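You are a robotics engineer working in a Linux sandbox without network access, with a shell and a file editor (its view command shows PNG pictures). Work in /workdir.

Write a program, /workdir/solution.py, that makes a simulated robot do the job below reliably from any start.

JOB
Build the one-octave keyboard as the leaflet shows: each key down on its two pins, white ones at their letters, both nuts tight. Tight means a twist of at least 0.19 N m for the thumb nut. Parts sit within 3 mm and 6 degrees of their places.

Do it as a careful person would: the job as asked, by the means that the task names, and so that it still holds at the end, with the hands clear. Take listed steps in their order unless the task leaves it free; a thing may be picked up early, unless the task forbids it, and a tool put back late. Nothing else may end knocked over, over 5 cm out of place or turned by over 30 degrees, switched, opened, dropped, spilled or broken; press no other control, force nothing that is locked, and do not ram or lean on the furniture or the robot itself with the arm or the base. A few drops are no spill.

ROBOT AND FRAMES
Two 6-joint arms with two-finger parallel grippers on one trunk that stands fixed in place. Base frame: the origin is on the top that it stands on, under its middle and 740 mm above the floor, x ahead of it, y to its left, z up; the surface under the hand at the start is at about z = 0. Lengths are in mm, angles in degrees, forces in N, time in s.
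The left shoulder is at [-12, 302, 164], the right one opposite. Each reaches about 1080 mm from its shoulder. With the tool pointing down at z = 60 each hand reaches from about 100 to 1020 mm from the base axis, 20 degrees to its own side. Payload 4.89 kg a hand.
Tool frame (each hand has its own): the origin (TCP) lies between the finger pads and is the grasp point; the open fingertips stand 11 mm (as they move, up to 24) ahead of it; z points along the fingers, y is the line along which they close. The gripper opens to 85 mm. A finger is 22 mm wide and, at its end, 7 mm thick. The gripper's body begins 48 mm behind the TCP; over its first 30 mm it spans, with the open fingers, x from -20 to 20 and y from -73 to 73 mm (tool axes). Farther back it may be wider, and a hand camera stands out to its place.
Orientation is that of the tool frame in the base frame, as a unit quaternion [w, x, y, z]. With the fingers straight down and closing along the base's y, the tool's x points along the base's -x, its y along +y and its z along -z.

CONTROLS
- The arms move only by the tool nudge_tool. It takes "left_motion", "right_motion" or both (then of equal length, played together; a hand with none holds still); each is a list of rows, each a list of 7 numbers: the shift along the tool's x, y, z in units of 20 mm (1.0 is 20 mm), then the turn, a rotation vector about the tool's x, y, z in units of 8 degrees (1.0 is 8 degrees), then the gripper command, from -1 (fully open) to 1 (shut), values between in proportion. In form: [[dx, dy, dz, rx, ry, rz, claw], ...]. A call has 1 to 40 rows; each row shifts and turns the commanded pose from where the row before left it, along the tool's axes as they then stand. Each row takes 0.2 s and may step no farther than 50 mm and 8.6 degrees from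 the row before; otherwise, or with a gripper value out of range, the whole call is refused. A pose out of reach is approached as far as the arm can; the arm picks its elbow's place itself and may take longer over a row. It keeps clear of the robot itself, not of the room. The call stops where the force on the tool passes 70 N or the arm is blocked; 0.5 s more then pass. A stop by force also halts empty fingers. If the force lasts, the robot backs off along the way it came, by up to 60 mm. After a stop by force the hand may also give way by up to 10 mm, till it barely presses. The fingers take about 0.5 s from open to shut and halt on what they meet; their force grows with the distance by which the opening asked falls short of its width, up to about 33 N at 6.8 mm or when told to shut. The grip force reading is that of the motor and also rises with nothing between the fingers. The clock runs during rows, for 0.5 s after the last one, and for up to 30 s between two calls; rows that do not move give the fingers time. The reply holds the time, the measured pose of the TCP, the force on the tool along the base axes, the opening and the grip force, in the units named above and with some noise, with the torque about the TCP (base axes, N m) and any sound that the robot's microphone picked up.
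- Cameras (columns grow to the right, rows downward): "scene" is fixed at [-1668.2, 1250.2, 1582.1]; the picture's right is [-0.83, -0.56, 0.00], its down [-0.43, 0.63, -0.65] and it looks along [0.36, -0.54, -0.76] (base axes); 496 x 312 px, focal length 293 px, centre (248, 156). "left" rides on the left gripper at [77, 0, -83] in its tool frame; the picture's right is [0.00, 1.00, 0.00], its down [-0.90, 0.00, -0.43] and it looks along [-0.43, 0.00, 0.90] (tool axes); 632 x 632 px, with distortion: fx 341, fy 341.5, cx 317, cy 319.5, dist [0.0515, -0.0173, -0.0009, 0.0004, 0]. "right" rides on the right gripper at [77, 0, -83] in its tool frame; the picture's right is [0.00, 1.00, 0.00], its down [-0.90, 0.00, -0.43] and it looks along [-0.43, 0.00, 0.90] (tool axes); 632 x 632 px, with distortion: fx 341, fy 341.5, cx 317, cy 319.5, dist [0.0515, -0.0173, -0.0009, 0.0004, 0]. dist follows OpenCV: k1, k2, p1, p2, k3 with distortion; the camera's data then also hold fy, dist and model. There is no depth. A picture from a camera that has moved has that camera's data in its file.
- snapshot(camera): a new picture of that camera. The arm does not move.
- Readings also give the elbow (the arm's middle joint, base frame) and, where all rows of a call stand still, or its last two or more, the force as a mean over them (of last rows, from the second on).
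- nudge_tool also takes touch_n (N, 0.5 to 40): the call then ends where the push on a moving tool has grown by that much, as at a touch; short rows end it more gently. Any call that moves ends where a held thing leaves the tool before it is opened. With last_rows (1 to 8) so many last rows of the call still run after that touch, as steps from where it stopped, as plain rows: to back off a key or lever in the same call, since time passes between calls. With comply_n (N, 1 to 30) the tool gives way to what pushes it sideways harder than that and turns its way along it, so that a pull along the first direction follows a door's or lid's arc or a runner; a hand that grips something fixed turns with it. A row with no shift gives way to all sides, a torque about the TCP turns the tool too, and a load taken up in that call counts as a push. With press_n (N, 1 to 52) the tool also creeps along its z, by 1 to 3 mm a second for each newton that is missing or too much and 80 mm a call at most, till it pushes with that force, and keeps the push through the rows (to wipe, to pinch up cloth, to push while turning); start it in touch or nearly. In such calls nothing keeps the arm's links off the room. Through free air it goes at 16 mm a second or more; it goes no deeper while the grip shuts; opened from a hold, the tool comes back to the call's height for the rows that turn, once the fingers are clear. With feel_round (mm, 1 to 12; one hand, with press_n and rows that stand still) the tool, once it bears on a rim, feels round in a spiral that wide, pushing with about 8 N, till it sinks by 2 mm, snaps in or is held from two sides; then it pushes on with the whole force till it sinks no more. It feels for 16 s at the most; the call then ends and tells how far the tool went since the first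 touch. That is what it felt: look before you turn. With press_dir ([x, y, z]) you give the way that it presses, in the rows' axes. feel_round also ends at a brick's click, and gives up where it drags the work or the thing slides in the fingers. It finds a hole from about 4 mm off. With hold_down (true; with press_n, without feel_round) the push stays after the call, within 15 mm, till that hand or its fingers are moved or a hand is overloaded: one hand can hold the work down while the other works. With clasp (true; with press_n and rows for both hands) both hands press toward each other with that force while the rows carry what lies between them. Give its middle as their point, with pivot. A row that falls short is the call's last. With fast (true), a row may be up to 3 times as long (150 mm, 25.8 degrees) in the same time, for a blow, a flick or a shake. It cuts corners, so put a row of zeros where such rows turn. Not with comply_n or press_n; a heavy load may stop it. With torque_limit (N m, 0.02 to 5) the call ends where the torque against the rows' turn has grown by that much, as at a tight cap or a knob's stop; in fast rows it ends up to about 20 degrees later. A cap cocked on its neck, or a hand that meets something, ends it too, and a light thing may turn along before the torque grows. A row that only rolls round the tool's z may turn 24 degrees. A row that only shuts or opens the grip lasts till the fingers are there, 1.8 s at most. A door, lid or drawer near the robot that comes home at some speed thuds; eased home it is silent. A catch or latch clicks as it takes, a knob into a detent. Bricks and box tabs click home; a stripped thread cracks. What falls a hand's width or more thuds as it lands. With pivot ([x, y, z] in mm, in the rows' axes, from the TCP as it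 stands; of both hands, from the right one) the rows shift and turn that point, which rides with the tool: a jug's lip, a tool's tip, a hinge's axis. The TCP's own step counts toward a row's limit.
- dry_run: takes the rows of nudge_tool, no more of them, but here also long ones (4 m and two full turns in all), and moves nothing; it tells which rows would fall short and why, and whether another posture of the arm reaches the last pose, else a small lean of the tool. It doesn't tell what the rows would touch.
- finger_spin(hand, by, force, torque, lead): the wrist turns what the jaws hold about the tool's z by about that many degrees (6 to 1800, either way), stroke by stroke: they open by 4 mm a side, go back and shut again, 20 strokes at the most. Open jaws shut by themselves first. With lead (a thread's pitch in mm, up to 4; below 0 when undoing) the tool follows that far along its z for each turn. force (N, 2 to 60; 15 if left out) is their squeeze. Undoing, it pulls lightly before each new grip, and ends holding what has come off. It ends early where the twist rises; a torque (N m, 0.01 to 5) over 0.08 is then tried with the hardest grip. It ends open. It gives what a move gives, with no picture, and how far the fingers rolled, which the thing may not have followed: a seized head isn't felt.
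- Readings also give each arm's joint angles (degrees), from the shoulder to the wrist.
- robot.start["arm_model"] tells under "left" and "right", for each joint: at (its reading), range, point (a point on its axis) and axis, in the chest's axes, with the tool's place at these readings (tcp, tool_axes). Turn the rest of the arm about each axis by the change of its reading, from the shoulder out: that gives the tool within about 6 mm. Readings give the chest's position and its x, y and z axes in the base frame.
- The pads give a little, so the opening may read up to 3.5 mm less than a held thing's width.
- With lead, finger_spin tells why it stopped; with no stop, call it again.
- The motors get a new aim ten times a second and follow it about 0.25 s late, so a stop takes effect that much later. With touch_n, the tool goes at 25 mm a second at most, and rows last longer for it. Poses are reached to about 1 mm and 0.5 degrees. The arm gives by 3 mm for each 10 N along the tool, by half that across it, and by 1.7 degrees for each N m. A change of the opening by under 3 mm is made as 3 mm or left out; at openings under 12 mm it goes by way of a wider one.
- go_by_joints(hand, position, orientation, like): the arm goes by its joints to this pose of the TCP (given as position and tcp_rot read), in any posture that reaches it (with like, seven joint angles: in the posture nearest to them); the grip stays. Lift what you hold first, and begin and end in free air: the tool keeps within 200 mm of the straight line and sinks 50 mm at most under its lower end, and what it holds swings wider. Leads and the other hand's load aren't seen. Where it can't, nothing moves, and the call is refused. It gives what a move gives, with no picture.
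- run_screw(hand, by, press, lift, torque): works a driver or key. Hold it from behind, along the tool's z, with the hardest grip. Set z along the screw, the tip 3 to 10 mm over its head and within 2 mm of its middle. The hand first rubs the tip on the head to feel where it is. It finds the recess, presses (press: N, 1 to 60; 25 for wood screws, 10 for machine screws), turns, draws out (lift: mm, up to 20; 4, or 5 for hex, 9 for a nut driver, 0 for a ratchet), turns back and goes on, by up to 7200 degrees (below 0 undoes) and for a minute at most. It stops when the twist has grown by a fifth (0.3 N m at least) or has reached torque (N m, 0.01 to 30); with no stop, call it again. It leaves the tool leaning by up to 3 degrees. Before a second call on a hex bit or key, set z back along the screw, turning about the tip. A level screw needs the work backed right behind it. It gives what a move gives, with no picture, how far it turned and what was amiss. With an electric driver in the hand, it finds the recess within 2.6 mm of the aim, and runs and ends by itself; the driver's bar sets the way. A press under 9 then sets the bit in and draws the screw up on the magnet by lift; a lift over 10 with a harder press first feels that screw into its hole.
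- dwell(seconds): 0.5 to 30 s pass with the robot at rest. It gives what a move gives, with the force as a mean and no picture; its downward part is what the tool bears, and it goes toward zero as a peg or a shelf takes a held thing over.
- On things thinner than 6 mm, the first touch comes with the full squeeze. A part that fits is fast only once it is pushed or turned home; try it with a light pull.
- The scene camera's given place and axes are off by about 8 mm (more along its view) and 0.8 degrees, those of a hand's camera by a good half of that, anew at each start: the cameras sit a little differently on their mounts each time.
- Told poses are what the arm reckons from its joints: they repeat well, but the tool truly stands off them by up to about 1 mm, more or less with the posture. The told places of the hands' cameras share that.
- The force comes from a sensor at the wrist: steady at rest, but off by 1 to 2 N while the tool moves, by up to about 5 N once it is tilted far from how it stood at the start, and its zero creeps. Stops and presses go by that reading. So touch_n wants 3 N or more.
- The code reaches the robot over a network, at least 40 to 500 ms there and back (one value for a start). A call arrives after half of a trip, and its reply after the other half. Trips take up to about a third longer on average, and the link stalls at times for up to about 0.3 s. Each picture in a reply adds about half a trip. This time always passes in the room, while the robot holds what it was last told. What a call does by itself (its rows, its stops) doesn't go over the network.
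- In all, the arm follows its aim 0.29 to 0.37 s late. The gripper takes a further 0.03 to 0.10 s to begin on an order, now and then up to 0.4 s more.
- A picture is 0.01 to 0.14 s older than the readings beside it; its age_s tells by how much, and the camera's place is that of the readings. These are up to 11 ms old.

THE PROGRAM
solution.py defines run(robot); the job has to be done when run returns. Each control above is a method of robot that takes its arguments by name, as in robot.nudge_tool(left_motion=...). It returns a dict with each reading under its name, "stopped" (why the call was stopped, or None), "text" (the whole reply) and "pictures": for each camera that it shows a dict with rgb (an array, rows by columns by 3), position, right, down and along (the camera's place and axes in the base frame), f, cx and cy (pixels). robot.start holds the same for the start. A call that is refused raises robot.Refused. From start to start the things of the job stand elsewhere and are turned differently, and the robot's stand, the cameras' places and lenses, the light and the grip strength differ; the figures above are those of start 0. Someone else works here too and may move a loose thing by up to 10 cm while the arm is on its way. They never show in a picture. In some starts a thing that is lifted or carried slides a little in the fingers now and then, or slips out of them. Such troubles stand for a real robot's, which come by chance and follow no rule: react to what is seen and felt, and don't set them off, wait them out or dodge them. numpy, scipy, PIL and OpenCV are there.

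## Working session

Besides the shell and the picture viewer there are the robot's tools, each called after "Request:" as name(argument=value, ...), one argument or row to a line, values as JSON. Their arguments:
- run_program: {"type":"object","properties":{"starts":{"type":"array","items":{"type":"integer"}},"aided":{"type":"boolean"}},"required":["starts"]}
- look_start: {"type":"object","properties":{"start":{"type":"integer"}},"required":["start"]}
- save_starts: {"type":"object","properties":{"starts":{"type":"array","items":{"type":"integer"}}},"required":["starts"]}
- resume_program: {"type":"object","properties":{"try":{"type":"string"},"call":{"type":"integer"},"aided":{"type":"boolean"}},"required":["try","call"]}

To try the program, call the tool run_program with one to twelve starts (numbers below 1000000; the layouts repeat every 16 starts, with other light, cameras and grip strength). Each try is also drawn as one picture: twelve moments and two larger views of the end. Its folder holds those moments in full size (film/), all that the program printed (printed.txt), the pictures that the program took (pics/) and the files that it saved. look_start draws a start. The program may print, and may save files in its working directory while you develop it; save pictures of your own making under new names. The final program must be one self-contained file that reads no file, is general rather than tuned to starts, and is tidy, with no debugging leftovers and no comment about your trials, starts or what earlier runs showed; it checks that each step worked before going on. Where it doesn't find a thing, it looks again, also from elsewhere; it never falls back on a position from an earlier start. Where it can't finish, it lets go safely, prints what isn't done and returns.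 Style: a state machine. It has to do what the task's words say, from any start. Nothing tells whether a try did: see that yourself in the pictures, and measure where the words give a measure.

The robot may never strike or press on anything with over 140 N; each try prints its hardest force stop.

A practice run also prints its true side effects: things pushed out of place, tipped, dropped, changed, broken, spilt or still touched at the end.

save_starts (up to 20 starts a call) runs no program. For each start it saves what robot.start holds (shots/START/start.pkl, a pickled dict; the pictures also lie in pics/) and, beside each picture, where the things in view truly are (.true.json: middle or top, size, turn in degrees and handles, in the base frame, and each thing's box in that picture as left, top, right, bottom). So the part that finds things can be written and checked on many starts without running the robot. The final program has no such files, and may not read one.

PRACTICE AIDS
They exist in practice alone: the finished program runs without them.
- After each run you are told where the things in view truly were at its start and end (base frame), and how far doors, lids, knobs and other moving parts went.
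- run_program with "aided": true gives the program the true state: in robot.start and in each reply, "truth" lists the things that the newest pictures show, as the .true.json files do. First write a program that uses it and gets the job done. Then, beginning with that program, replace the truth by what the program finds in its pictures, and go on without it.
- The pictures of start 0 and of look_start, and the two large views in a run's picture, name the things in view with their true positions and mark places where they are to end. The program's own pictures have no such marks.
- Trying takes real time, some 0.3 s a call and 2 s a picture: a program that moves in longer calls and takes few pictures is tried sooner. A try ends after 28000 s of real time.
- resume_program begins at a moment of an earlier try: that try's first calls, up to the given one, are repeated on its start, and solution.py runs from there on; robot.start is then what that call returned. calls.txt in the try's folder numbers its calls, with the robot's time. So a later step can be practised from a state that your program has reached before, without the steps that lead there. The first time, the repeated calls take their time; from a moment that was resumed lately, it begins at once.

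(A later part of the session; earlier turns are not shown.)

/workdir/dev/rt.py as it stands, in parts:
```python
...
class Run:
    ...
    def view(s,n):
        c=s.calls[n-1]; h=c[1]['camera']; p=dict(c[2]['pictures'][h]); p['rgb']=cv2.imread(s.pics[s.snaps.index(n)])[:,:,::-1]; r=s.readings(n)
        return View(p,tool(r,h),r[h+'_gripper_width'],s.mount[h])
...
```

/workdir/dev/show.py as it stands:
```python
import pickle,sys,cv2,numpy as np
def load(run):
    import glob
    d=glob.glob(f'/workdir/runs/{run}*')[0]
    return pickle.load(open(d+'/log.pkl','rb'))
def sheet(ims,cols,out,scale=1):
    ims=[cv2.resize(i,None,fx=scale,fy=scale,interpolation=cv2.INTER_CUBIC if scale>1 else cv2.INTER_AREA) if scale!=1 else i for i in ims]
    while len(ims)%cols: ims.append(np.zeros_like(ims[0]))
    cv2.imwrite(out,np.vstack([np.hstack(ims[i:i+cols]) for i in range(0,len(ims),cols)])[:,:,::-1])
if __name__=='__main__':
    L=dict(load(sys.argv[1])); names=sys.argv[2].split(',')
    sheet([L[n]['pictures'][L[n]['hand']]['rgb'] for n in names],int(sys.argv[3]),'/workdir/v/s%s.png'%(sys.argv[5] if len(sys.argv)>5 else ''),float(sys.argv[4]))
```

```bash
cd /workdir && cat src/d_arm.py
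```

```text
# ---------------------------------------------------------------- arms

CARRY_Z = 94.0       # hands and loads travel with their lowest point this high, over the studs and nuts
LOOK_OPENING = 30.0
HAND_BODY = np.array([(x, y, z) for x, wide, z in ((100, 30, -62), (100, 30, -115), (-68, 30, -62), (-68, 30, -115),
                                                   (0, 63, -110)) for y in (-wide, wide)])


class Trouble(Exception):
    """A step did not work as meant."""


@lru_cache(maxsize=None)
def hand_points(opening):
    slices = finger_slices(opening)
    finger = np.vstack([a + (b - a) * t for a, b in zip(slices, slices[1:]) for t in (0, 0.33, 0.67)] + [slices[-1]])
    finger = np.vstack([finger, finger[finger[:, 0] > 0] * (0, 1, 1)])
    return np.vstack([finger, finger * (1, -1, 1), HAND_BODY])


def raised(place, by):
    return pose(z=by) @ place


class Arm:
    def __init__(self, rig, name):
        self.rig, self.name = rig, name
        self.side = 1 if name == "left" else -1
        self.base = np.add(rig.readings["arm_model"][name]["point"][0], rig.readings["chest position"])
        self.mount = np.eye(4)
        self.opening = min(self.width, 85.0)
        self.load = None     # the held thing, with its pose in the tool frame

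    @property
    def tool(self):
        w, x, y, z = self.rig.readings[self.name + "_tcp_rot"]
        result = pose(*self.rig.readings[self.name + "_position"])
        result[:3, :3] = Rotation.from_quat([x, y, z, w]).as_matrix()
        return result

    @property
    def width(self):
        return self.rig.readings[self.name + "_gripper_width"]

    def posture(self, tool):
        """The links as balls (x, y, z, radius) and the wrist's turn for a tool pose; None if out of reach."""
        wrist = apply(tool, (0, 0, -242))
        out = (wrist - self.base)[:2]
        if norm(out) < 160:
            return None
        heading = np.arctan2(out[1], out[0]) + self.side * np.arcsin(134 / norm(out))
        radial, up = np.array([np.cos(heading), np.sin(heading), 0]), np.array([0, 0, 1.0])
        inward = self.side * np.array([radial[1], -radial[0], 0])
        ahead = self.side * np.cross(inward, tool[:3, 2])
        ahead /= norm(ahead)
        forearm_end = wrist - 100 * ahead - 127 * inward
        reach = np.array([radial, up]) @ (forearm_end - self.base)
        span = norm(reach)
        if not 150 < span < 800:
            return None
        rise = np.arctan2(reach[1], reach[0]) + np.arccos((425 ** 2 + span ** 2 - 392 ** 2) / (2 * 425 * span))
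        elbow = self.base + 425 * (np.cos(rise) * radial + np.sin(rise) * up)
        shoulder = self.base + 138 * inward
        links = [(self.base - 130 * up, self.base, 75, 3), (self.base, shoulder, 62, 3),
                 (shoulder, elbow + 138 * inward, 58, 7), (elbow + 7 * inward, elbow, 88, 1),
                 (elbow, forearm_end, 50, 6), (forearm_end, forearm_end, 69, 1), (forearm_end, wrist, 45, 3),
                 (wrist, apply(tool, (0, 0, -110)), 50, 3)]
        balls = np.array([(*(a + (b - a) * i / max(count - 1, 1)), radius) for a, b, radius, count in links
                          for i in range(count)])
        roll = np.degrees(np.arctan2(np.cross(ahead, tool[:3, 0]) @ tool[:3, 2], -ahead @ tool[:3, 0]))
        return balls, np.degrees(heading), roll

    def points(self, tool, load=None):
        """Points on the hand and its load."""
        local = hand_points(round(load.shape.width if load else self.opening))
        return apply(tool, np.vstack([local, apply(load.pose, load.shape.hull)]) if load else local)

    def lifted(self, tool, load=None):
        """This pose, raised as far as needed for travel."""
        return raised(tool, max(0.0, CARRY_Z - self.points(tool, load)[:, 2].min()))

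    def rows(self, path, step):
        """Rows of nudge_tool through the poses of a path; None in it stands for a short halt."""
        claw = float(np.clip(1 - self.opening / 42.5, -1, 1))
        rows, here = [], self.tool
        for goal in path:
            if goal is None:
                rows += [[0.0] * 6 + [claw]] * 2
                continue
            start, whole = here, to_step(inv(here) @ goal)
            count = int(max(norm(whole[:3]) / step, norm(whole[3:]) / 8.4)) + 1
            for i in range(1, count + 1):
                there = start @ from_step(whole * i / count)
                rows.append([*map(float, to_step(inv(here) @ there) / (20, 20, 20, 8, 8, 8)), claw])
                here = there
        return rows

    def move(self, *path, step=48.0, **options):
        """Follows a path. Returns False if a touch that was asked for ended it."""
        rows = self.rows(path, step)
        for first in range(0, len(rows), 40):
            stopped = self.rig.call("nudge_tool", **{self.name + "_motion": rows[first:first + 40]}, **options)["stopped"]
            if stopped:
                log("stopped:", stopped)
                if "touch_n" in options:
                    return False
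                raise Trouble(f"the {self.name} arm was stopped: {stopped}")
        miss = to_step(inv(self.tool) @ [goal for goal in path if goal is not None][-1])
        if norm(miss[:3]) > 6 or norm(miss[3:]) > 3:
            raise Trouble(f"the {self.name} arm fell short")
        return True

    def settle(self, goal):
        """Comes to a pose as closely as the joints allow."""
        for _ in range(4):
            self.move(goal)
            miss = to_step(inv(self.tool) @ goal)
            log("  miss", miss)
            if norm(miss[:2]) < 0.35 and norm(miss[3:]) < 0.2:
                return

    def set_opening(self, opening):
        self.opening = opening
        claw = float(np.clip(1 - opening / 42.5, -1, 1))
        self.rig.call("nudge_tool", **{self.name + "_motion": [[0.0] * 6 + [claw]]})

    def can_follow(self, path):
        rows = self.rows(path, 48.0)
        reply = self.rig.robot.dry_run(**{self.name + "_motion": rows[:40]})
        log("dry", len(rows), {k: v for k, v in reply.items()})
        return True

    def look(self):
        picture = self.rig.robot.snapshot(camera=self.name)["pictures"][self.name]
        return View(picture, self.tool, self.width, self.mount)


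class Rig:
    """The robot with its newest readings, and what keeps its arms clear of the room."""

    MAST = np.array([(-60, 0, z, 65) for z in range(0, 800, 80)] + [(0, 0, 20, 55)], float)

    def __init__(self, robot):
        self.robot, self.readings = robot, robot.start
        self.arms = [Arm(self, "right"), Arm(self, "left")]
        # How far the table is known to reach to each side; a wall may stand just beyond.
        self.edge = {arm.side: max(abs(arm.base[1]) + 160, *(arm.side * balls[:, 1] + balls[:, 3] + 10))
                     for arm in self.arms for balls in [arm.posture(arm.tool)[0][6:]]}

    def call(self, control, **arguments):
        self.readings = getattr(self.robot, control)(**arguments)
        return self.readings

    def other(self, arm):
        return self.arms[arm is self.arms[0]]

    @staticmethod
    def parking(arm):
        return pose(arm.base[0] + 355, arm.base[1] + 6 * arm.side, 500) @ DOWN

    def gaps(self, arm, tool, load=None, idle=None):
        """Two clearances of a tool pose: from walls and the arm's limits, and from the robot and the leaflet."""
        posture = arm.posture(tool)
        if posture is None:
            return -100.0, -100.0
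        balls, _, roll = posture
        points = arm.points(tool, load)
        body = np.vstack([balls[6:], np.c_[points, np.zeros(len(points))]])
        walls = min((edge + 16 - side * body[:, 1] - body[:, 3]).min() for side, edge in self.edge.items())
        other = self.other(arm)
        near = np.vstack([self.MAST, balls[:10], other.posture(self.parking(other) if idle is None else idle)[0]])
        robot = (norm(points[:, None] - near[:, :3], axis=2) - near[:, 3]).min()
        leaflet = np.maximum(0.79 * (500 + 0.78 * points[:, 2] - points[:, 0]), points[:, 2] - 270).min()
        return min(walls, 3 * (174 - abs(roll)), leaflet + 50), min(robot, leaflet)

    def strain(self, arm, tool, load=None, idle=None):
        """Zero for a pose that is well clear, over 1000 for one that must not be taken."""
        hard, soft = self.gaps(arm, tool, load, idle)
        return 1000 * max(0, 6 - hard) + max(0, 25 - hard) + 0.05 * max(0, 20 - soft) ** 2

    def route(self, arm, start, goal, load=None, idle=None):
        """The easiest way between two poses at travel height, and its strain."""
        postures = [arm.posture(end) for end in (start, goal)]
        if None in postures:
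            return [goal], np.inf
        yaw = yaw_of(start)
        turn = sum(postures[1][1:]) - sum(postures[0][1:])
        turn += wrap(yaw_of(goal) - yaw - turn)
        lean, last_lean = (pose(yaw=-yaw_of(end)) @ pose(*-end[:3, 3]) @ end for end in (start, goal))
        tilt = to_step(inv(lean) @ last_lean)

        def through(*corners):
            path, strain = [], 0.0
            for a, b in zip(corners, corners[1:]):
                count = int(max(norm(b[:3] - a[:3]) / 45, abs(b[3] - a[3]) * (abs(turn) + norm(tilt)) / 8)) + 1
                for x, y, z, share in np.linspace(a, b, count + 1)[1:]:
                    path.append(pose(x, y, z, yaw + share * turn) @ lean @ from_step(share * tilt))
                    strain += self.strain(arm, path[-1], load, idle) + 1
                    if strain > best[1]:
                        return best
                path.append(None)
            return path[:-1], strain

        first, last = np.r_[start[:3, 3], 0], np.r_[goal[:3, 3], 1]
        best = None, np.inf
        best = through(first, last)
        if best[1] > len(best[0]) + 10:
            for x, y, (a, b) in itertools.product((340, 410, 270, 480), np.linspace(first[1], last[1], 3),
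                                                  ((0, 1), (0, 0), (1, 1), (0.5, 0.5))):
                via = x, y, (first[2] + last[2]) / 2
                best = through(first, np.r_[via, a], *([np.r_[via, b]] if a != b else []), last)
        return best

    def way(self, arm, goal, idle=None):
        """The path of an arm to a pose: up to travel height, across, and down."""
        start, over = (arm.lifted(end, arm.load) for end in (arm.tool, goal))
        path, strain = self.route(arm, start, over, arm.load, idle)
        if strain > 1000 + 3 * self.strain(arm, start, arm.load, idle):
            raise Trouble(f"the {arm.name} arm has no free way")
        up = [start, None] if apart(start, arm.tool) > 3 else []
        return up + path + ([None, goal] if apart(over, goal) > 0.1 else [])

    def park(self, arm):
        spot = self.parking(arm)
        if apart(arm.tool, spot) > 10:
            here = arm.lifted(arm.tool, arm.load)
            high = raised(here, max(0.0, 330 - here[2, 3])) if here[0, 3] > 480 else here
            if apart(high, arm.tool) > 3:
                arm.move(high)
            arm.move(*self.way(arm, spot, self.other(arm).tool))

    def travel(self, arm, goal):
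        self.park(self.other(arm))
        arm.move(*self.way(arm, goal))
```

```bash
cd /workdir && cat src/e_job.py; cat dev/rt.py
```

```text
# ---------------------------------------------------------------- the job

IN_HAND = (6, 0.7, 1.5, 0.5, 1.5, 0.7)
SEATED = (1.5, 1.5, 8, 1, 4, 1)


class Seat:
    """A place on the frame and the kind of part that goes there. Its guides' tips are at height entry."""

    def __init__(self, name, kind, place, entry):
        self.name, self.kind, self.pose, self.entry = name, kind, place, entry
        self.filled = self.done = False
        self.tries = 0


def leaflet_order():
    return ([Seat("the felt rail", "felt rail", pose(PEG_X, 0, BOARD_Z, 90), PEG_Z)]
            + [Seat(f"the key {note} sharp", "sharp", pose(0, y, KEY_Z), PIN_Z) for note, y in zip("CDFGA", SHARP_Y)]
            + [Seat(f"the key {note}", note, pose(0, TAIL_Y[note], KEY_Z), PIN_Z) for note in NOTES]
            + [Seat("the stop rail", "stop rail", pose(STUD_X, 0, POST_Z, 90), STUD_Z)]
            + [Seat(f"the {name} nut", "nut", pose(STUD_X, side * STUD_Y, RAIL_Z), STUD_Z)
               for name, side in (("left", 1), ("right", -1))])


def grips(kind):
    """Ways to hold a part, as tool poses in its frame, each with a cost."""
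    if kind == "nut":
        tips, spots, turns = 3.5, {0: 0}, {turn: 0 for turn in range(-150, 181, 30)}
    elif kind.endswith("rail"):
        tips, spots, turns = 3.5, {0: 0, 35: 15, -35: 15, 70: 40, -70: 40}, {0: 0, 180: 0}
    else:
        tips, spots, turns = 5.0 if kind == "sharp" else 9.0, {22: 0, 40: 5, 64: 10, 78: 16, 95: 30}, {0: 0, 180: 30}
    reach = fingertip(SHAPES[kind].width)
    for (x, x_cost), (turn, turn_cost), tilt in itertools.product(spots.items(), turns.items(), (0, 12, -12, 24, -24)):
        corner = 11 * abs(np.sin(np.radians(tilt))) * (tips < 6)
        yield x_cost + turn_cost + 3 * abs(tilt), pose(x, 0, tips + corner, turn, tilt) @ pose(z=reach) @ DOWN


def pick_opening(kind):
    return round(SHAPES[kind].width + (13 if kind == "nut" else 9))


def finger_gap(tool, opening, things):
    points = apply(tool, hand_points(opening))
    return min([box_gaps(thing, points).min() for thing in things if norm(thing.middle - tool[:3, 3]) < 330] + [50])


class Job:
    def __init__(self, robot):
        self.rig = Rig(robot)
        self.frame = None
        self.loose = []
        self.seats = leaflet_order()
        self.seat = self.arm = self.part = self.grip = self.goal = None

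    # -- what is known of the room

    def built(self):
        return [self.frame] + [Thing(seat.kind, self.frame.pose @ seat.pose) for seat in self.seats if seat.filled]

    def look_down_at(self, x, y, z, arms=None):
        """A picture from as near to this place as a hand can come with ease."""
        options = [(self.rig.strain(arm, tool) + 0.5 * np.hypot(dx, dy) + 0.05 * norm(tool[:3, 3] - arm.base), i, tool)
                   for i, arm in enumerate(self.rig.arms) if arms is None or arm in arms
                   for dx, dy in itertools.product(range(-100, 101, 50), range(-200, 201, 50))
                   for tool in [pose(x + dx, y + dy, z) @ DOWN]]
        _, i, tool = min(options, key=lambda option: option[0])
        arm = self.rig.arms[i]
        arm.opening = LOOK_OPENING
        self.rig.travel(arm, tool)
        return arm.look()

    def note_table(self, view):
        """Moves the table's known edges out to where the picture still shows its wood."""
        x, y = view.camera[:2, 3]
        ys = np.arange(y - 500, y + 500, 2.0)
        points = np.array([[(x + dx, y, 0) for dx in range(-60, 161, 10)] for y in ys])
        seen = sample(view.free, view.project(points)) > 0.99
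        warmth = sample(view.log, view.project(points)) @ (1, 0, -1)
        wood = (seen & (warmth > 0.55 * np.median(warmth[seen]))).sum(1) > np.maximum(0.6 * seen.sum(1), 5)
        for side in self.rig.edge:
            self.rig.edge[side] = max(self.rig.edge[side], (side * ys[wood]).max(initial=0))
        log("edges", self.rig.edge)

    def note_parts(self, view):
        """Brings the list of loose parts up to date with a picture."""
        built = self.built()
        seen = find_parts(view, built)
        for old in self.loose:
            same = [new for new in seen if overlap(new, old) or overlap(old, new)]
            quality, share = support([view], old, built)
            if not same and (share < 0.6 or quality > 0.45):
                seen.append(old)
            elif same and same[0].kind == "key" and apart(same[0].pose, old.pose) < 15 and old.kind in (*NOTES, "sharp"):
                same[0].kind = old.kind
        self.loose = seen

    def scan(self, x, y, z=320):
        view = self.look_down_at(x, y, z)
        self.note_table(view)
        self.note_parts(view)
        log("scan", x, y, [(p.kind, *p.middle[:2].round().tolist()) for p in self.loose])

    def calibrate(self, arm):
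        """Finds the true mount of an arm's camera from four views of the frame."""
        centre = apply(self.frame.pose, (-15, 0, 0))
        out = centre[:2] - arm.base[:2]
        x, y = arm.base[:2] + out * min(1.0, 800 / norm(out))
        views = []
        for dx, dy, z, yaw in ((-20, 0, 160, 0), (-10, -20, 160, 70), (75, 0, 120, 0), (-10, 20, 160, -70)):
            tools = [pose(x + dx, y + dy, z, yaw * share) @ DOWN for share in (1, 0.7, 0.4)]
            arm.opening = 60
            self.rig.travel(arm, min(tools, key=lambda tool: self.rig.strain(arm, tool)))
            views.append(arm.look())
        frame = Thing("frame", self.frame.pose)
        quality, _ = fit(views, frame, reaches=(22, 15, 10, 6, 4, 2.5, 2), calibrate=True)
        log("calibrated", arm.name, quality, to_step(arm.mount), frame.pose[:3, 3], yaw_of(frame.pose))
        if quality < 0.75:
            arm.mount[:] = np.eye(4)
            raise Trouble("the frame is not where it was seen")
        self.frame = frame

    # -- planning

    def seat_poses(self, seat, part, grip):
        """The poses in which a part held like this may go onto its seat."""
        place = self.frame.pose @ seat.pose
        if part.kind == "nut":
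            return [place @ pose(yaw=-yaw_of(grip) + turn) for turn in (0, 60, -60)]
        return [place, place @ pose(yaw=180)] if part.kind.endswith("rail") else [place]

    def let_go_pose(self, kind, place, grip):
        """Where a part is when it is let go. A white key leans nose down, with the fingers over its neighbours."""
        if kind not in NOTES:
            return place
        place = place @ pose(pitch=-2.5)
        lowest = apply(place @ grip, hand_points(12))[:, 2].min()
        return raised(place, max(0.0, KEY_Z + 17.5 - lowest))

    def plans(self, seat):
        """Ways to fill a seat, the best first: cost, arm, part, grip and the part's goal."""
        options = []
        for part in (part for part in self.loose if part.kind == seat.kind):
            others = [thing for thing in self.built() + self.loose if thing is not part]
            opening = pick_opening(part.kind)
            for cost, grip in grips(part.kind):
                tool = part.pose @ grip
                gap = finger_gap(tool, opening, others)
                if gap < 0.5:
                    continue
                for arm in self.rig.arms:
                    picking = cost + 8 * max(0, 5 - gap) + self.rig.strain(arm, tool) + 0.1 * norm(part.middle - arm.base)
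                    for place in self.seat_poses(seat, part, grip) if picking < 1000 else ():
                        end = self.let_go_pose(part.kind, place, grip) @ grip
                        total = (picking + self.rig.strain(arm, end) + 0.1 * norm(end[:3, 3] - arm.base)
                                 + 0.05 * abs(wrap(yaw_of(end) - yaw_of(tool))) + 0.05 * abs(yaw_of(end)))
                        if total < 1000 and finger_gap(end, opening, [self.frame]) > 2:
                            options.append((total, arm, part, grip, place))
        return sorted(options, key=lambda option: option[0])

    # -- states; each returns the next one

    def survey(self):
        right, left = self.rig.arms
        best = 0.0
        for x, y in ((330, -280), (330, -100), (330, -460), (330, 100), (230, -200), (450, -200)):
            frame, quality = find_frame(self.look_down_at(x, y, 320, None if y > 0 else [right]))
            log("frame", quality, frame and frame.pose[:3, 3])
            if quality > best:
                self.frame, best = frame, quality
            if best > 0.75:
                break
        if best < 0.55:
            raise Trouble("the frame was not found")
        self.calibrate(right)
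        y = self.frame.pose[1, 3]
        for dy in (-180, -360):
            self.scan(310, y + dy)
        self.calibrate(left)
        for x, y in ((310, y + 200), (310, y + 380)):
            self.scan(x, y)
        return self.choose

    def choose(self):
        self.seat = next((seat for seat in self.seats if not seat.done), None)
        if self.seat is None:
            return self.finish
        log("=====", self.seat.name, self.rig.readings["time"])
        self.seat.tries += 1
        if self.seat.tries > 3:
            return None
        if self.seat.filled:
            return self.tighten
        return self.plan if any(part.kind == self.seat.kind for part in self.loose) else self.search

    def search(self):
        y = self.frame.pose[1, 3]
        unknown = [apply(part.pose, (-70, 0, 0))[:2] for part in self.loose if part.kind == "key"]
        spots = [(x, y + dy) for x in (330, 200) for dy in (0, -200, 200, -400, 400)]
        near = [(200, -150), (200, 100)]
        for x, y in near + spots if self.seat.kind not in (*NOTES, "sharp") else unknown + spots:
            self.scan(x, y)
            if any(part.kind == self.seat.kind for part in self.loose):
                return self.plan
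        raise Trouble("it was not found")

    def plan(self):
        for cost, arm, part, grip, place in self.plans(self.seat)[:12]:
            log("plan", round(cost), arm.name, part.middle, to_step(grip @ DOWN))
            self.rig.park(self.rig.other(arm))
            arm.opening = pick_opening(part.kind)
            if arm.can_follow(self.rig.way(arm, part.pose @ grip)):
                self.arm, self.part, self.grip = arm, part, grip
                self.goal = inv(self.frame.pose) @ place
                return self.pick
        raise Trouble("no hand can take it")

    def pick(self):
        arm, part, grip = self.arm, self.part, self.grip
        tool = part.pose @ grip
        self.rig.travel(arm, raised(tool, 40 - arm.points(tool)[:, 2].min()))
        view = arm.look()
        before = part.pose
        quality, share = fit([view], part, self.built(), reaches=(14, 8, 4, 2.5))
        log("pre-grasp", quality, share, to_step(inv(before) @ part.pose))
        if quality < 0.6:
            self.loose.remove(part)
            raise Trouble("it is not where it was seen")
        tool = part.pose @ grip
        if not arm.move(raised(tool, 22), tool, step=6, touch_n=6):
            raise Trouble("the fingers met something")
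        log("  miss", to_step(inv(arm.tool) @ tool))
        arm.set_opening(0)
        self.loose.remove(part)
        log("width", arm.width)
        if not -4 < arm.width - part.shape.width < 2:
            raise Trouble("the fingers did not close on it")
        arm.load = Thing(part.kind, inv(grip))
        arm.move(arm.lifted(arm.tool, arm.load))
        return self.place

    def place(self):
        arm, seat = self.arm, self.seat
        end = self.let_go_pose(seat.kind, self.frame.pose @ self.goal, self.grip)
        self.rig.travel(arm, arm.lifted(end @ self.grip, arm.load))
        view = arm.look()
        held = Thing(seat.kind, view.tool @ arm.load.pose)
        quality, share = fit([view], held, freedom=IN_HAND, reaches=(16, 8, 4, 2.5))
        log("in hand", quality, share, to_step(self.grip @ inv(view.tool) @ held.pose), arm.width)
        arm.load.pose = inv(view.tool) @ held.pose
        grip = inv(arm.load.pose)
        before = self.frame.pose
        quality, share = fit([view], self.frame, [held, *self.built()[1:], *self.loose], (1, 1, 0.01, 0.01, 0.01, 0.3), (5, 3, 2))
        log("frame", quality, share, to_step(inv(before) @ self.frame.pose))
        end = self.let_go_pose(seat.kind, self.frame.pose @ self.goal, grip)
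        arm.settle(raised(end, seat.entry + 4 - end[2, 3]) @ grip)
        arm.move(raised(end, -0.5 * (seat.kind not in NOTES) - 3 * (seat.kind == "nut")) @ grip, step=3, touch_n=8)
        log("down", to_step(inv(end) @ arm.tool @ arm.load.pose), self.rig.readings[arm.name + "_force"], self.rig.readings[arm.name + "_ft_torque"])
        if (arm.tool @ arm.load.pose)[2, 3] > end[2, 3] + 3 and seat.kind != "nut":
            raise SystemExit
        seat.filled = True
        if seat.kind == "nut":
            return self.tighten
        arm.set_opening(pick_opening(seat.kind))
        arm.load = None
        return self.check

    def check(self):
        arm, seat = self.arm, self.seat
        arm.move(arm.lifted(raised(arm.tool, 90)))
        view = arm.look()
        part = Thing(seat.kind, self.frame.pose @ seat.pose)
        others = [thing for thing in self.built() if apart(thing.pose, part.pose) > 1e-6]
        quality, share = fit([view], part, others, SEATED, (6, 4, 2.5))
        log("check", quality, share, to_step(inv(self.frame.pose @ seat.pose) @ part.pose))
        seat.done = True
        return self.choose

    def tighten(self):
        arm, seat = self.arm, self.seat
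        arm.load = None
        for _ in range(4):
            reply = self.rig.call("finger_spin", hand=arm.name, by=1800, force=15, torque=0.3, lead=1.0)
            log(reply["text"][:900])
            if reply["stopped"]:
                break
        arm.opening = arm.width
        arm.move(arm.lifted(raised(arm.tool, 40)))
        seat.done = True
        return self.choose

    def finish(self):
        for arm in self.rig.arms:
            self.rig.park(arm)

    def run(self):
        state = self.survey
        while state:
            try:
                state = state()
            except Trouble as trouble:
                log("TROUBLE", trouble)
                if self.seat is None or self.arm and self.arm.load:
                    break
                state = self.choose
        for seat in self.seats:
            if not seat.done:
                print("Not done:", seat.name)


def run(robot):
    Job(robot).run()
import sys,pickle,glob,time,re,os
sys.path.insert(0,'/workdir/dev')
from show import sheet
exec(''.join(open(f).read() for f in sorted(glob.glob('/workdir/src/[a-e]_*.py'))))
np.set_printoptions(suppress=True,linewidth=200,precision=2)
log=lambda *a:None
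def tool(rep,h):
    T=pose(*rep[h+'_position']); q=rep[h+'_tcp_rot']; T[:3,:3]=Rotation.from_quat([*q[1:],q[0]]).as_matrix(); return T
class Run:
    def __init__(s,name):
        s.d=sorted(glob.glob(f'/workdir/runs/{name}*'))[0]; s.start,s.calls=pickle.load(open(s.d+'/calls.pkl','rb')); s.mount={'left':np.eye(4),'right':np.eye(4)}; s.frame={}
        s.log=open(s.d+'/log.txt').read()
        for h,m,f,y in re.findall(r'calibrated (\w+) \S+ \[(.*?)\] \[(.*?)\] (\S+)',s.log): s.mount[h]=from_step(np.array(m.split(),float)); s.frame[h]=pose(*map(float,f.split()),float(y))
        s.pics=sorted(f for f in glob.glob(s.d+'/pics/*.png') if not os.path.basename(f).startswith('000'))
        s.snaps=[i+1 for i,c in enumerate(s.calls) if c[0]=='snapshot']
    def readings(s,n):
        return next((c[2] for c in s.calls[:n][::-1] if 'time' in c[2] and 'left_position' in c[2]),s.start)
    def view(s,n):
        c=s.calls[n-1]; h=c[1]['camera']; p=dict(c[2]['pictures'][h]); p['rgb']=cv2.imread(s.pics[s.snaps.index(n)])[:,:,::-1]; r=s.readings(n)
        return View(p,tool(r,h),r[h+'_gripper_width'],s.mount[h])
def draw(v,things,sc=1.,others=(),mask=True):
    im=v.rgb.astype(np.uint8).copy()
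    if mask: im[v.free<.5]=im[v.free<.5]*.8+(0,0,40)
    im=cv2.resize(im,None,fx=sc,fy=sc,interpolation=cv2.INTER_CUBIC)
    for t in things:
        m=Match(v,t,[o for o in others if o is not t],2.5)
        if len(m.points):
            for u,ok in zip((v.project(apply(t.pose,m.points))+.5)*sc-.5,m.found&(abs(m.offset)<1.3)): cv2.circle(im,tuple(int(x*16) for x in u),16,(0,255,255) if ok else (255,0,255),-1,cv2.LINE_AA,4)
    return im
if __name__=='__main__':
    r=Run(sys.argv[1]); ns=[int(a) for a in sys.argv[2].split(',')]
    sheet([draw(r.view(n),[],mask=False) for n in ns],min(3,len(ns)),'/workdir/v/s1.png',float(sys.argv[3]) if len(sys.argv)>3 else 1)
```

```bash
cd /workdir && ls runs runs/011*/ && cat runs/011*/log.txt | cut -c1-220 && cat dev/show.py dev/t6.py
```

```text
runs:
002_start1
003_start4
004_start4
005_start4
006_start0
006_start1
006_start2
006_start3
006_start5
006_start6
006_start7
006_start9
007_start3
008_start3
009_start6
010_start3
011_start3

runs/011_start3/:
calls.pkl
calls.txt
film
film.png
log.txt
pics
printed.txt
solution.py
3 frame 0.88 [ 365.73 -192.69    0.  ]
11 calibrated right 0.92 [ 1.41  2.39 -4.36 -0.18  0.16 -0.3 ] [ 366.79 -189.52   -0.  ] 1.6
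13 edges {-1: np.float64(731.4800002199999), 1: np.float64(580.0)}
13 scan 310 -369.52 [('C', 332.0, -399.0), ('E', 324.0, -485.0), ('F', 315.0, -344.0), ('B', 268.0, -541.0), ('D', 302.0, -595.0), ('A', 323.0, -439.0), ('key', 372.0, -664.0)]
15 edges {-1: np.float64(767.7805220626224), 1: np.float64(580.0)}
15 scan 310 -549.52 [('D', 302.0, -596.0), ('B', 268.0, -542.0), ('C', 331.0, -400.0), ('A', 322.0, -439.0), ('F', 314.0, -345.0), ('E', 323.0, -486.0), ('G', 346.0, -671.0)]
24 calibrated left 0.97 [ 2.44  3.27 -9.63 -0.18 -0.24 -0.13] [ 365.32 -188.91    0.  ] 1.56
26 edges {-1: np.float64(767.7805220626224), 1: np.float64(580.0)}
26 scan 310 10.48 [('felt rail', 252.0, 190.0), ('stop rail', 399.0, 266.0), ('nut', 145.0, 84.0), ('sharp', 351.0, 138.0), ('sharp', 367.0, 102.0), ('sharp', 361.0, 27.0), ('sharp', 349.0, 57.0), ('key', 305.0, -20.0), 
28 edges {-1: np.float64(767.7805220626224), 1: np.float64(580.0)}
28 scan 310 190.48 [('sharp', 348.0, 57.0), ('sharp', 304.0, -19.0), ('felt rail', 251.0, 191.0), ('nut', 145.0, 85.0), ('sharp', 360.0, 28.0), ('stop rail', 399.0, 266.0), ('sharp', 350.0, 138.0), ('sharp', 367.0, 102.0
28 ===== the felt rail 49.5
28 plan 117 left [251.22 190.87   7.  ] [  0.     0.    27.89   0.    -0.   180.  ]
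29 dry 30 {'stopped': None, 'text': 'every row is in reach', 'every row is in reach': '', 'pictures': {}}
31 pre-grasp 1.0 0.96 [-1.23 -0.29 -0.   -0.   -0.   -0.  ]
32   miss [-0.01  0.19  0.31 -0.23 -0.12  0.33]
33 width 18.0
36 in hand 0.85 0.52 [ 0.58 -0.71 -2.96  0.08  0.6  -0.09] 18.0
36 frame 0.73 0.29 [-0.49 -0.36  0.    0.   -0.    0.02]
37   miss [-1.   -0.15  0.35  0.18  0.2   0.11]
38   miss [ 0.41 -0.4   0.06  0.18  0.2   0.11]
39   miss [ 0.51 -0.4  -0.13  0.02 -0.29 -0.05]
40   miss [-0.42  0.77 -0.35  0.02 -0.29 -0.05]
41 down [-0.6  -0.01 -0.34 -0.02  0.2   0.11] [0.0, 0.4, 0.3] [-0.02, -0.01, 0.0]
44 check 0.96 0.93 [-0.66  0.04 -0.5  -0.01 -0.15 -0.23]
44 ===== the key C sharp 79.7
44 plan 95 right [304.21 -19.28  14.5 ] [22.   0.  29.5  0.  -0.   0. ]
46 dry 17 {'stopped': None, 'text': 'every row is in reach', 'every row is in reach': '', 'pictures': {}}
48 pre-grasp 0.91 1.0 [ 1.16 -0.8  -0.    0.    0.    0.2 ]
49   miss [ 0.14  0.16  0.4  -0.11 -0.12 -0.35]
50 width 11.6
53 in hand 0.79 0.47 [ 1.32  0.21 -1.94 -0.03 -1.92 -0.1 ] 11.6
53 frame 0.98 0.34 [ 1.87 -0.   -0.    0.    0.    0.03]
54   miss [-0.51 -0.25  0.25  0.   -0.14  0.  ]
55   miss [ 0.7  -0.71  0.39  0.   -0.14  0.  ]
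56   miss [-0.52  0.75 -0.55 -0.01  0.43  0.  ]
57   miss [-0.2  -0.64  0.26  0.   -0.14  0.  ]
58 down [ 0.68 -0.19  0.96 -0.01 -0.55  0.  ] [-1.3, -0.1, 2.6] [-0.07, -0.37, -0.03]
61 check 0.82 0.9 [-0.36 -0.28 -0.42  0.02 -0.07  0.06]
61 ===== the key D sharp 107.5
61 plan 101 right [348.17  57.36  14.5 ] [22.   0.  29.5  0.  -0.   0. ]
62 dry 9 {'stopped': None, 'text': 'every row is in reach', 'every row is in reach': '', 'pictures': {}}
64 pre-grasp 0.84 1.0 [ 1.54 -0.16  0.    0.   -0.    0.  ]
65   miss [-0.12  0.2   0.4   0.34  0.34  0.17]
66 width 11.6
69 in hand 0.71 0.51 [-3.03  0.46 -0.57 -0.06  0.12 -0.13] 11.6
69 frame 0.93 0.37 [ 0.29 -0.12  0.   -0.   -0.    0.  ]
70   miss [-0.44 -0.2   0.88  0.28 -0.23  0.09]
71   miss [-0.12 -0.59  0.08 -0.3  -0.01  0.09]
72   miss [ 0.15  0.12 -0.32  0.28 -0.23 -0.03]
73   miss [-0.04 -0.09 -0.02 -0.19  0.23 -0.14]
74 stopped: stopped in row 5 (right hand): the force on the tool changed by as much as was asked; the commanded pose now lies on the row's line, as far along as the tool got
74 down [-1.42  0.24 21.98 -0.18 -0.23 -0.03] [-3.5, 0.8, -2.3] [-0.04, -0.03, -0.01]
74 Traceback (most recent call last):
  File "solution.py", line 1044, in run
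    _run(_Spy(robot))
    ~~~~^^^^^^^^^^^^^
  File "solution.py", line 1012, in run
    Job(robot).run()
    ~~~~~~~~~~~~~~^^
  File "solution.py", line 1000, in run
    state = state()
  File "solution.py", line 960, in place
    raise SystemExit
SystemExit

74 cpu 19.0
import pickle,sys,cv2,numpy as np
def load(run):
    import glob
    d=glob.glob(f'/workdir/runs/{run}*')[0]
    return pickle.load(open(d+'/log.pkl','rb'))
def sheet(ims,cols,out,scale=1):
    ims=[cv2.resize(i,None,fx=scale,fy=scale,interpolation=cv2.INTER_CUBIC if scale>1 else cv2.INTER_AREA) if scale!=1 else i for i in ims]
    while len(ims)%cols: ims.append(np.zeros_like(ims[0]))
    cv2.imwrite(out,np.vstack([np.hstack(ims[i:i+cols]) for i in range(0,len(ims),cols)])[:,:,::-1])
if __name__=='__main__':
    L=dict(load(sys.argv[1])); names=sys.argv[2].split(',')
    sheet([L[n]['pictures'][L[n]['hand']]['rgb'] for n in names],int(sys.argv[3]),'/workdir/v/s%s.png'%(sys.argv[5] if len(sys.argv)>5 else ''),float(sys.argv[4]))
from rt import *
r=Run('011'); ims=[]
for n in (48,53,64,69):
    v=r.view(n); im=v.rgb.astype(np.uint8)
    ims.append(np.vstack([cv2.resize(im[a:b,255:365],None,fx=4.3,fy=4.3,interpolation=cv2.INTER_CUBIC) for a,b in ((5,95),(255,355),(470,570))]))
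sheet(ims,4,'../v/s1.png')
```

```bash
cd /workdir/dev && python3 rt.py 011 36,53,69 1
```

```text
(no output)
```

View /workdir/v/s1.png

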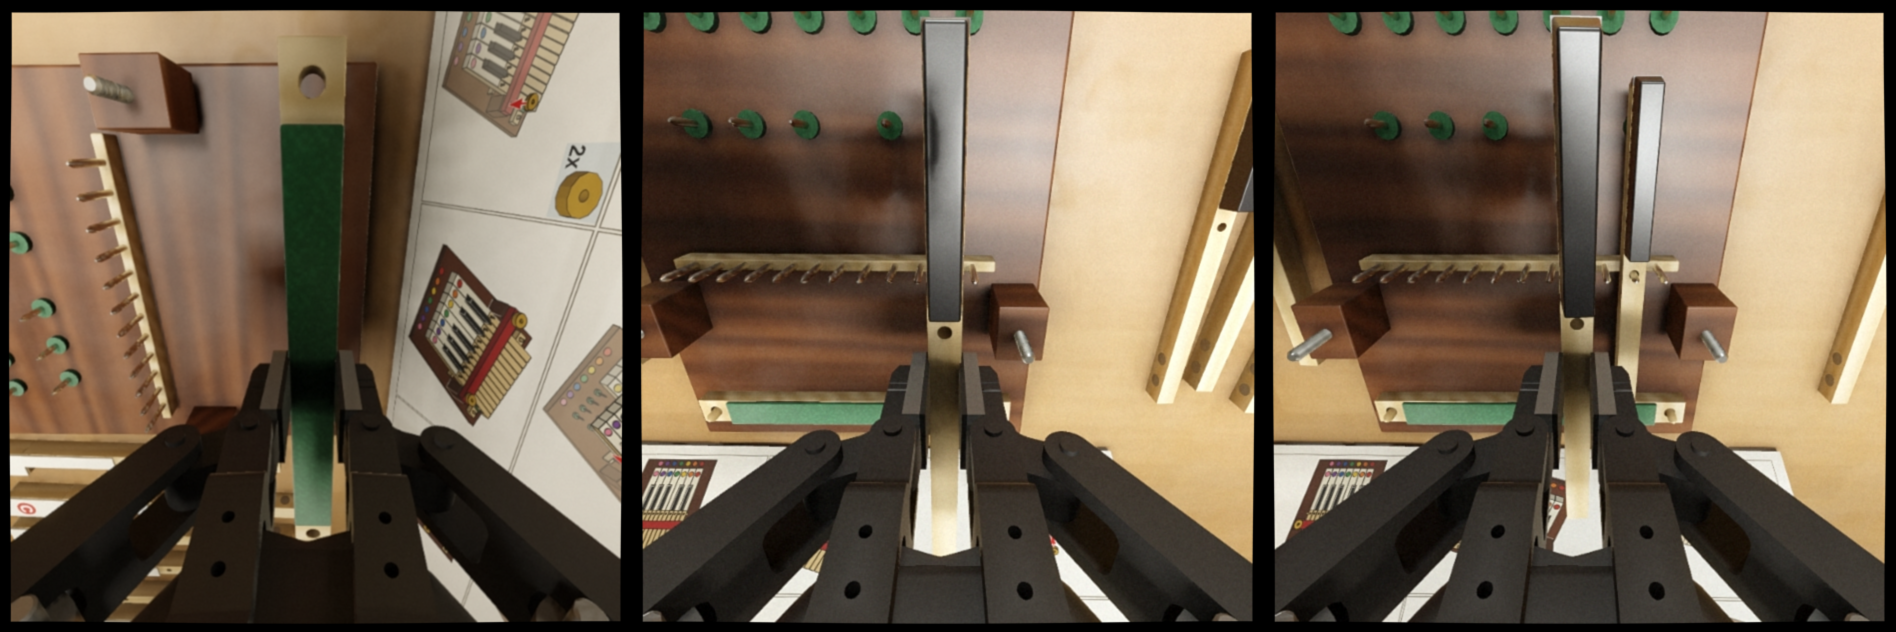

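```bash
cd /workdir/dev && cat > t7.py <<'E'
from rt import *
r=Run('011'); ims=[]
for n in (48,53,61,69):
    v=r.view(n); ims.append(v.rgb.astype(np.uint8)[0:580,230:400])
sheet(ims,4,'../v/s1.png',2.6)
E
python3 t7.py; python3 - <<'E'
import json,glob
d=json.load(open(glob.glob('/workdir/shots/3/pics/*left*.true.json')[0]))
for t in (d if isinstance(d,list) else d.get('things',d)): print(t)
E
```

```text
{'name': 'key frame', 'centre': [350.0, -190.0, 39.0], 'size': [236.0, 300.0, 77.0], 'yaw': -88.0, 'tilt': 0, 'foot_top_z': [0.0, 77.0], 'box': [54, 23, 309, 314]}
{'name': 'note c key', 'centre': [330.0, -399.0, 9.0], 'size': [22.0, 262.0, 18.0], 'yaw': -91.0, 'tilt': 0, 'foot_top_z': [0.0, 18.0], 'box': [-5, 51, 68, 284]}
{'name': 'sharp key', 'centre': [304.0, -20.0, 15.0], 'size': [12.0, 208.0, 29.0], 'yaw': -83.0, 'tilt': 0, 'foot_top_z': [0.0, 29.0], 'box': [335, 29, 361, 246]}
{'name': 'note d key', 'centre': [300.0, -595.0, 9.0], 'size': [22.0, 262.0, 18.0], 'yaw': -90.0, 'tilt': 0, 'foot_top_z': [0.0, 18.0]}
{'name': 'sharp key', 'centre': [360.0, 27.0, 15.0], 'size': [12.0, 208.0, 29.0], 'yaw': -87.0, 'tilt': 0, 'foot_top_z': [0.0, 29.0], 'box': [378, 99, 399, 289]}
{'name': 'note e key', 'centre': [322.0, -485.0, 9.0], 'size': [22.0, 262.0, 18.0], 'yaw': -88.0, 'tilt': 0, 'foot_top_z': [0.0, 18.0]}
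{'name': 'note f key', 'centre': [313.0, -344.0, 9.0], 'size': [22.0, 262.0, 18.0], 'yaw': -90.0, 'tilt': 0, 'foot_top_z': [0.0, 18.0], 'box': [-1, 2, 108, 272]}
{'name': 'sharp key', 'centre': [348.0, 57.0, 15.0], 'size': [12.0, 208.0, 29.0], 'yaw': -90.0, 'tilt': 0, 'foot_top_z': [0.0, 29.0], 'box': [397, 85, 436, 280]}
{'name': 'note g key', 'centre': [345.0, -671.0, 9.0], 'size': [22.0, 262.0, 18.0], 'yaw': -80.0, 'tilt': 0, 'foot_top_z': [0.0, 18.0]}
{'name': 'sharp key', 'centre': [366.0, 101.0, 15.0], 'size': [12.0, 208.0, 29.0], 'yaw': -91.0, 'tilt': 0, 'foot_top_z': [0.0, 29.0], 'box': [427, 105, 479, 293]}
{'name': 'note a key', 'centre': [321.0, -438.0, 9.0], 'size': [22.0, 262.0, 18.0], 'yaw': -90.0, 'tilt': 0, 'foot_top_z': [0.0, 18.0], 'box': [-4, 182, 32, 277]}
{'name': 'sharp key', 'centre': [350.0, 137.0, 15.0], 'size': [12.0, 208.0, 29.0], 'yaw': -89.0, 'tilt': 0, 'foot_top_z': [0.0, 29.0], 'box': [459, 86, 515, 281]}
{'name': 'note b key', 'centre': [267.0, -542.0, 9.0], 'size': [22.0, 262.0, 18.0], 'yaw': -89.0, 'tilt': 0, 'foot_top_z': [0.0, 18.0]}
{'name': 'felt rail', 'centre': [251.0, 190.0, 7.0], 'size': [212.0, 18.0, 14.0], 'yaw': -177.0, 'tilt': 0, 'foot_top_z': [0.0, 14.0], 'box': [519, -4, 588, 201]}
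{'name': 'stop rail', 'centre': [398.0, 266.0, 7.0], 'size': [228.0, 22.0, 14.0], 'yaw': -177.0, 'tilt': 0, 'foot_top_z': [0.0, 14.0], 'box': [545, 127, 624, 321]}
{'name': 'keyboard leaflet', 'centre': [622.0, -197.0, 133.0], 'size': [420.0, 193.0, 265.0], 'yaw': -89.0, 'tilt': 0, 'foot_top_z': [0.0, 265.0], 'box': [-4, 324, 389, 604]}
```

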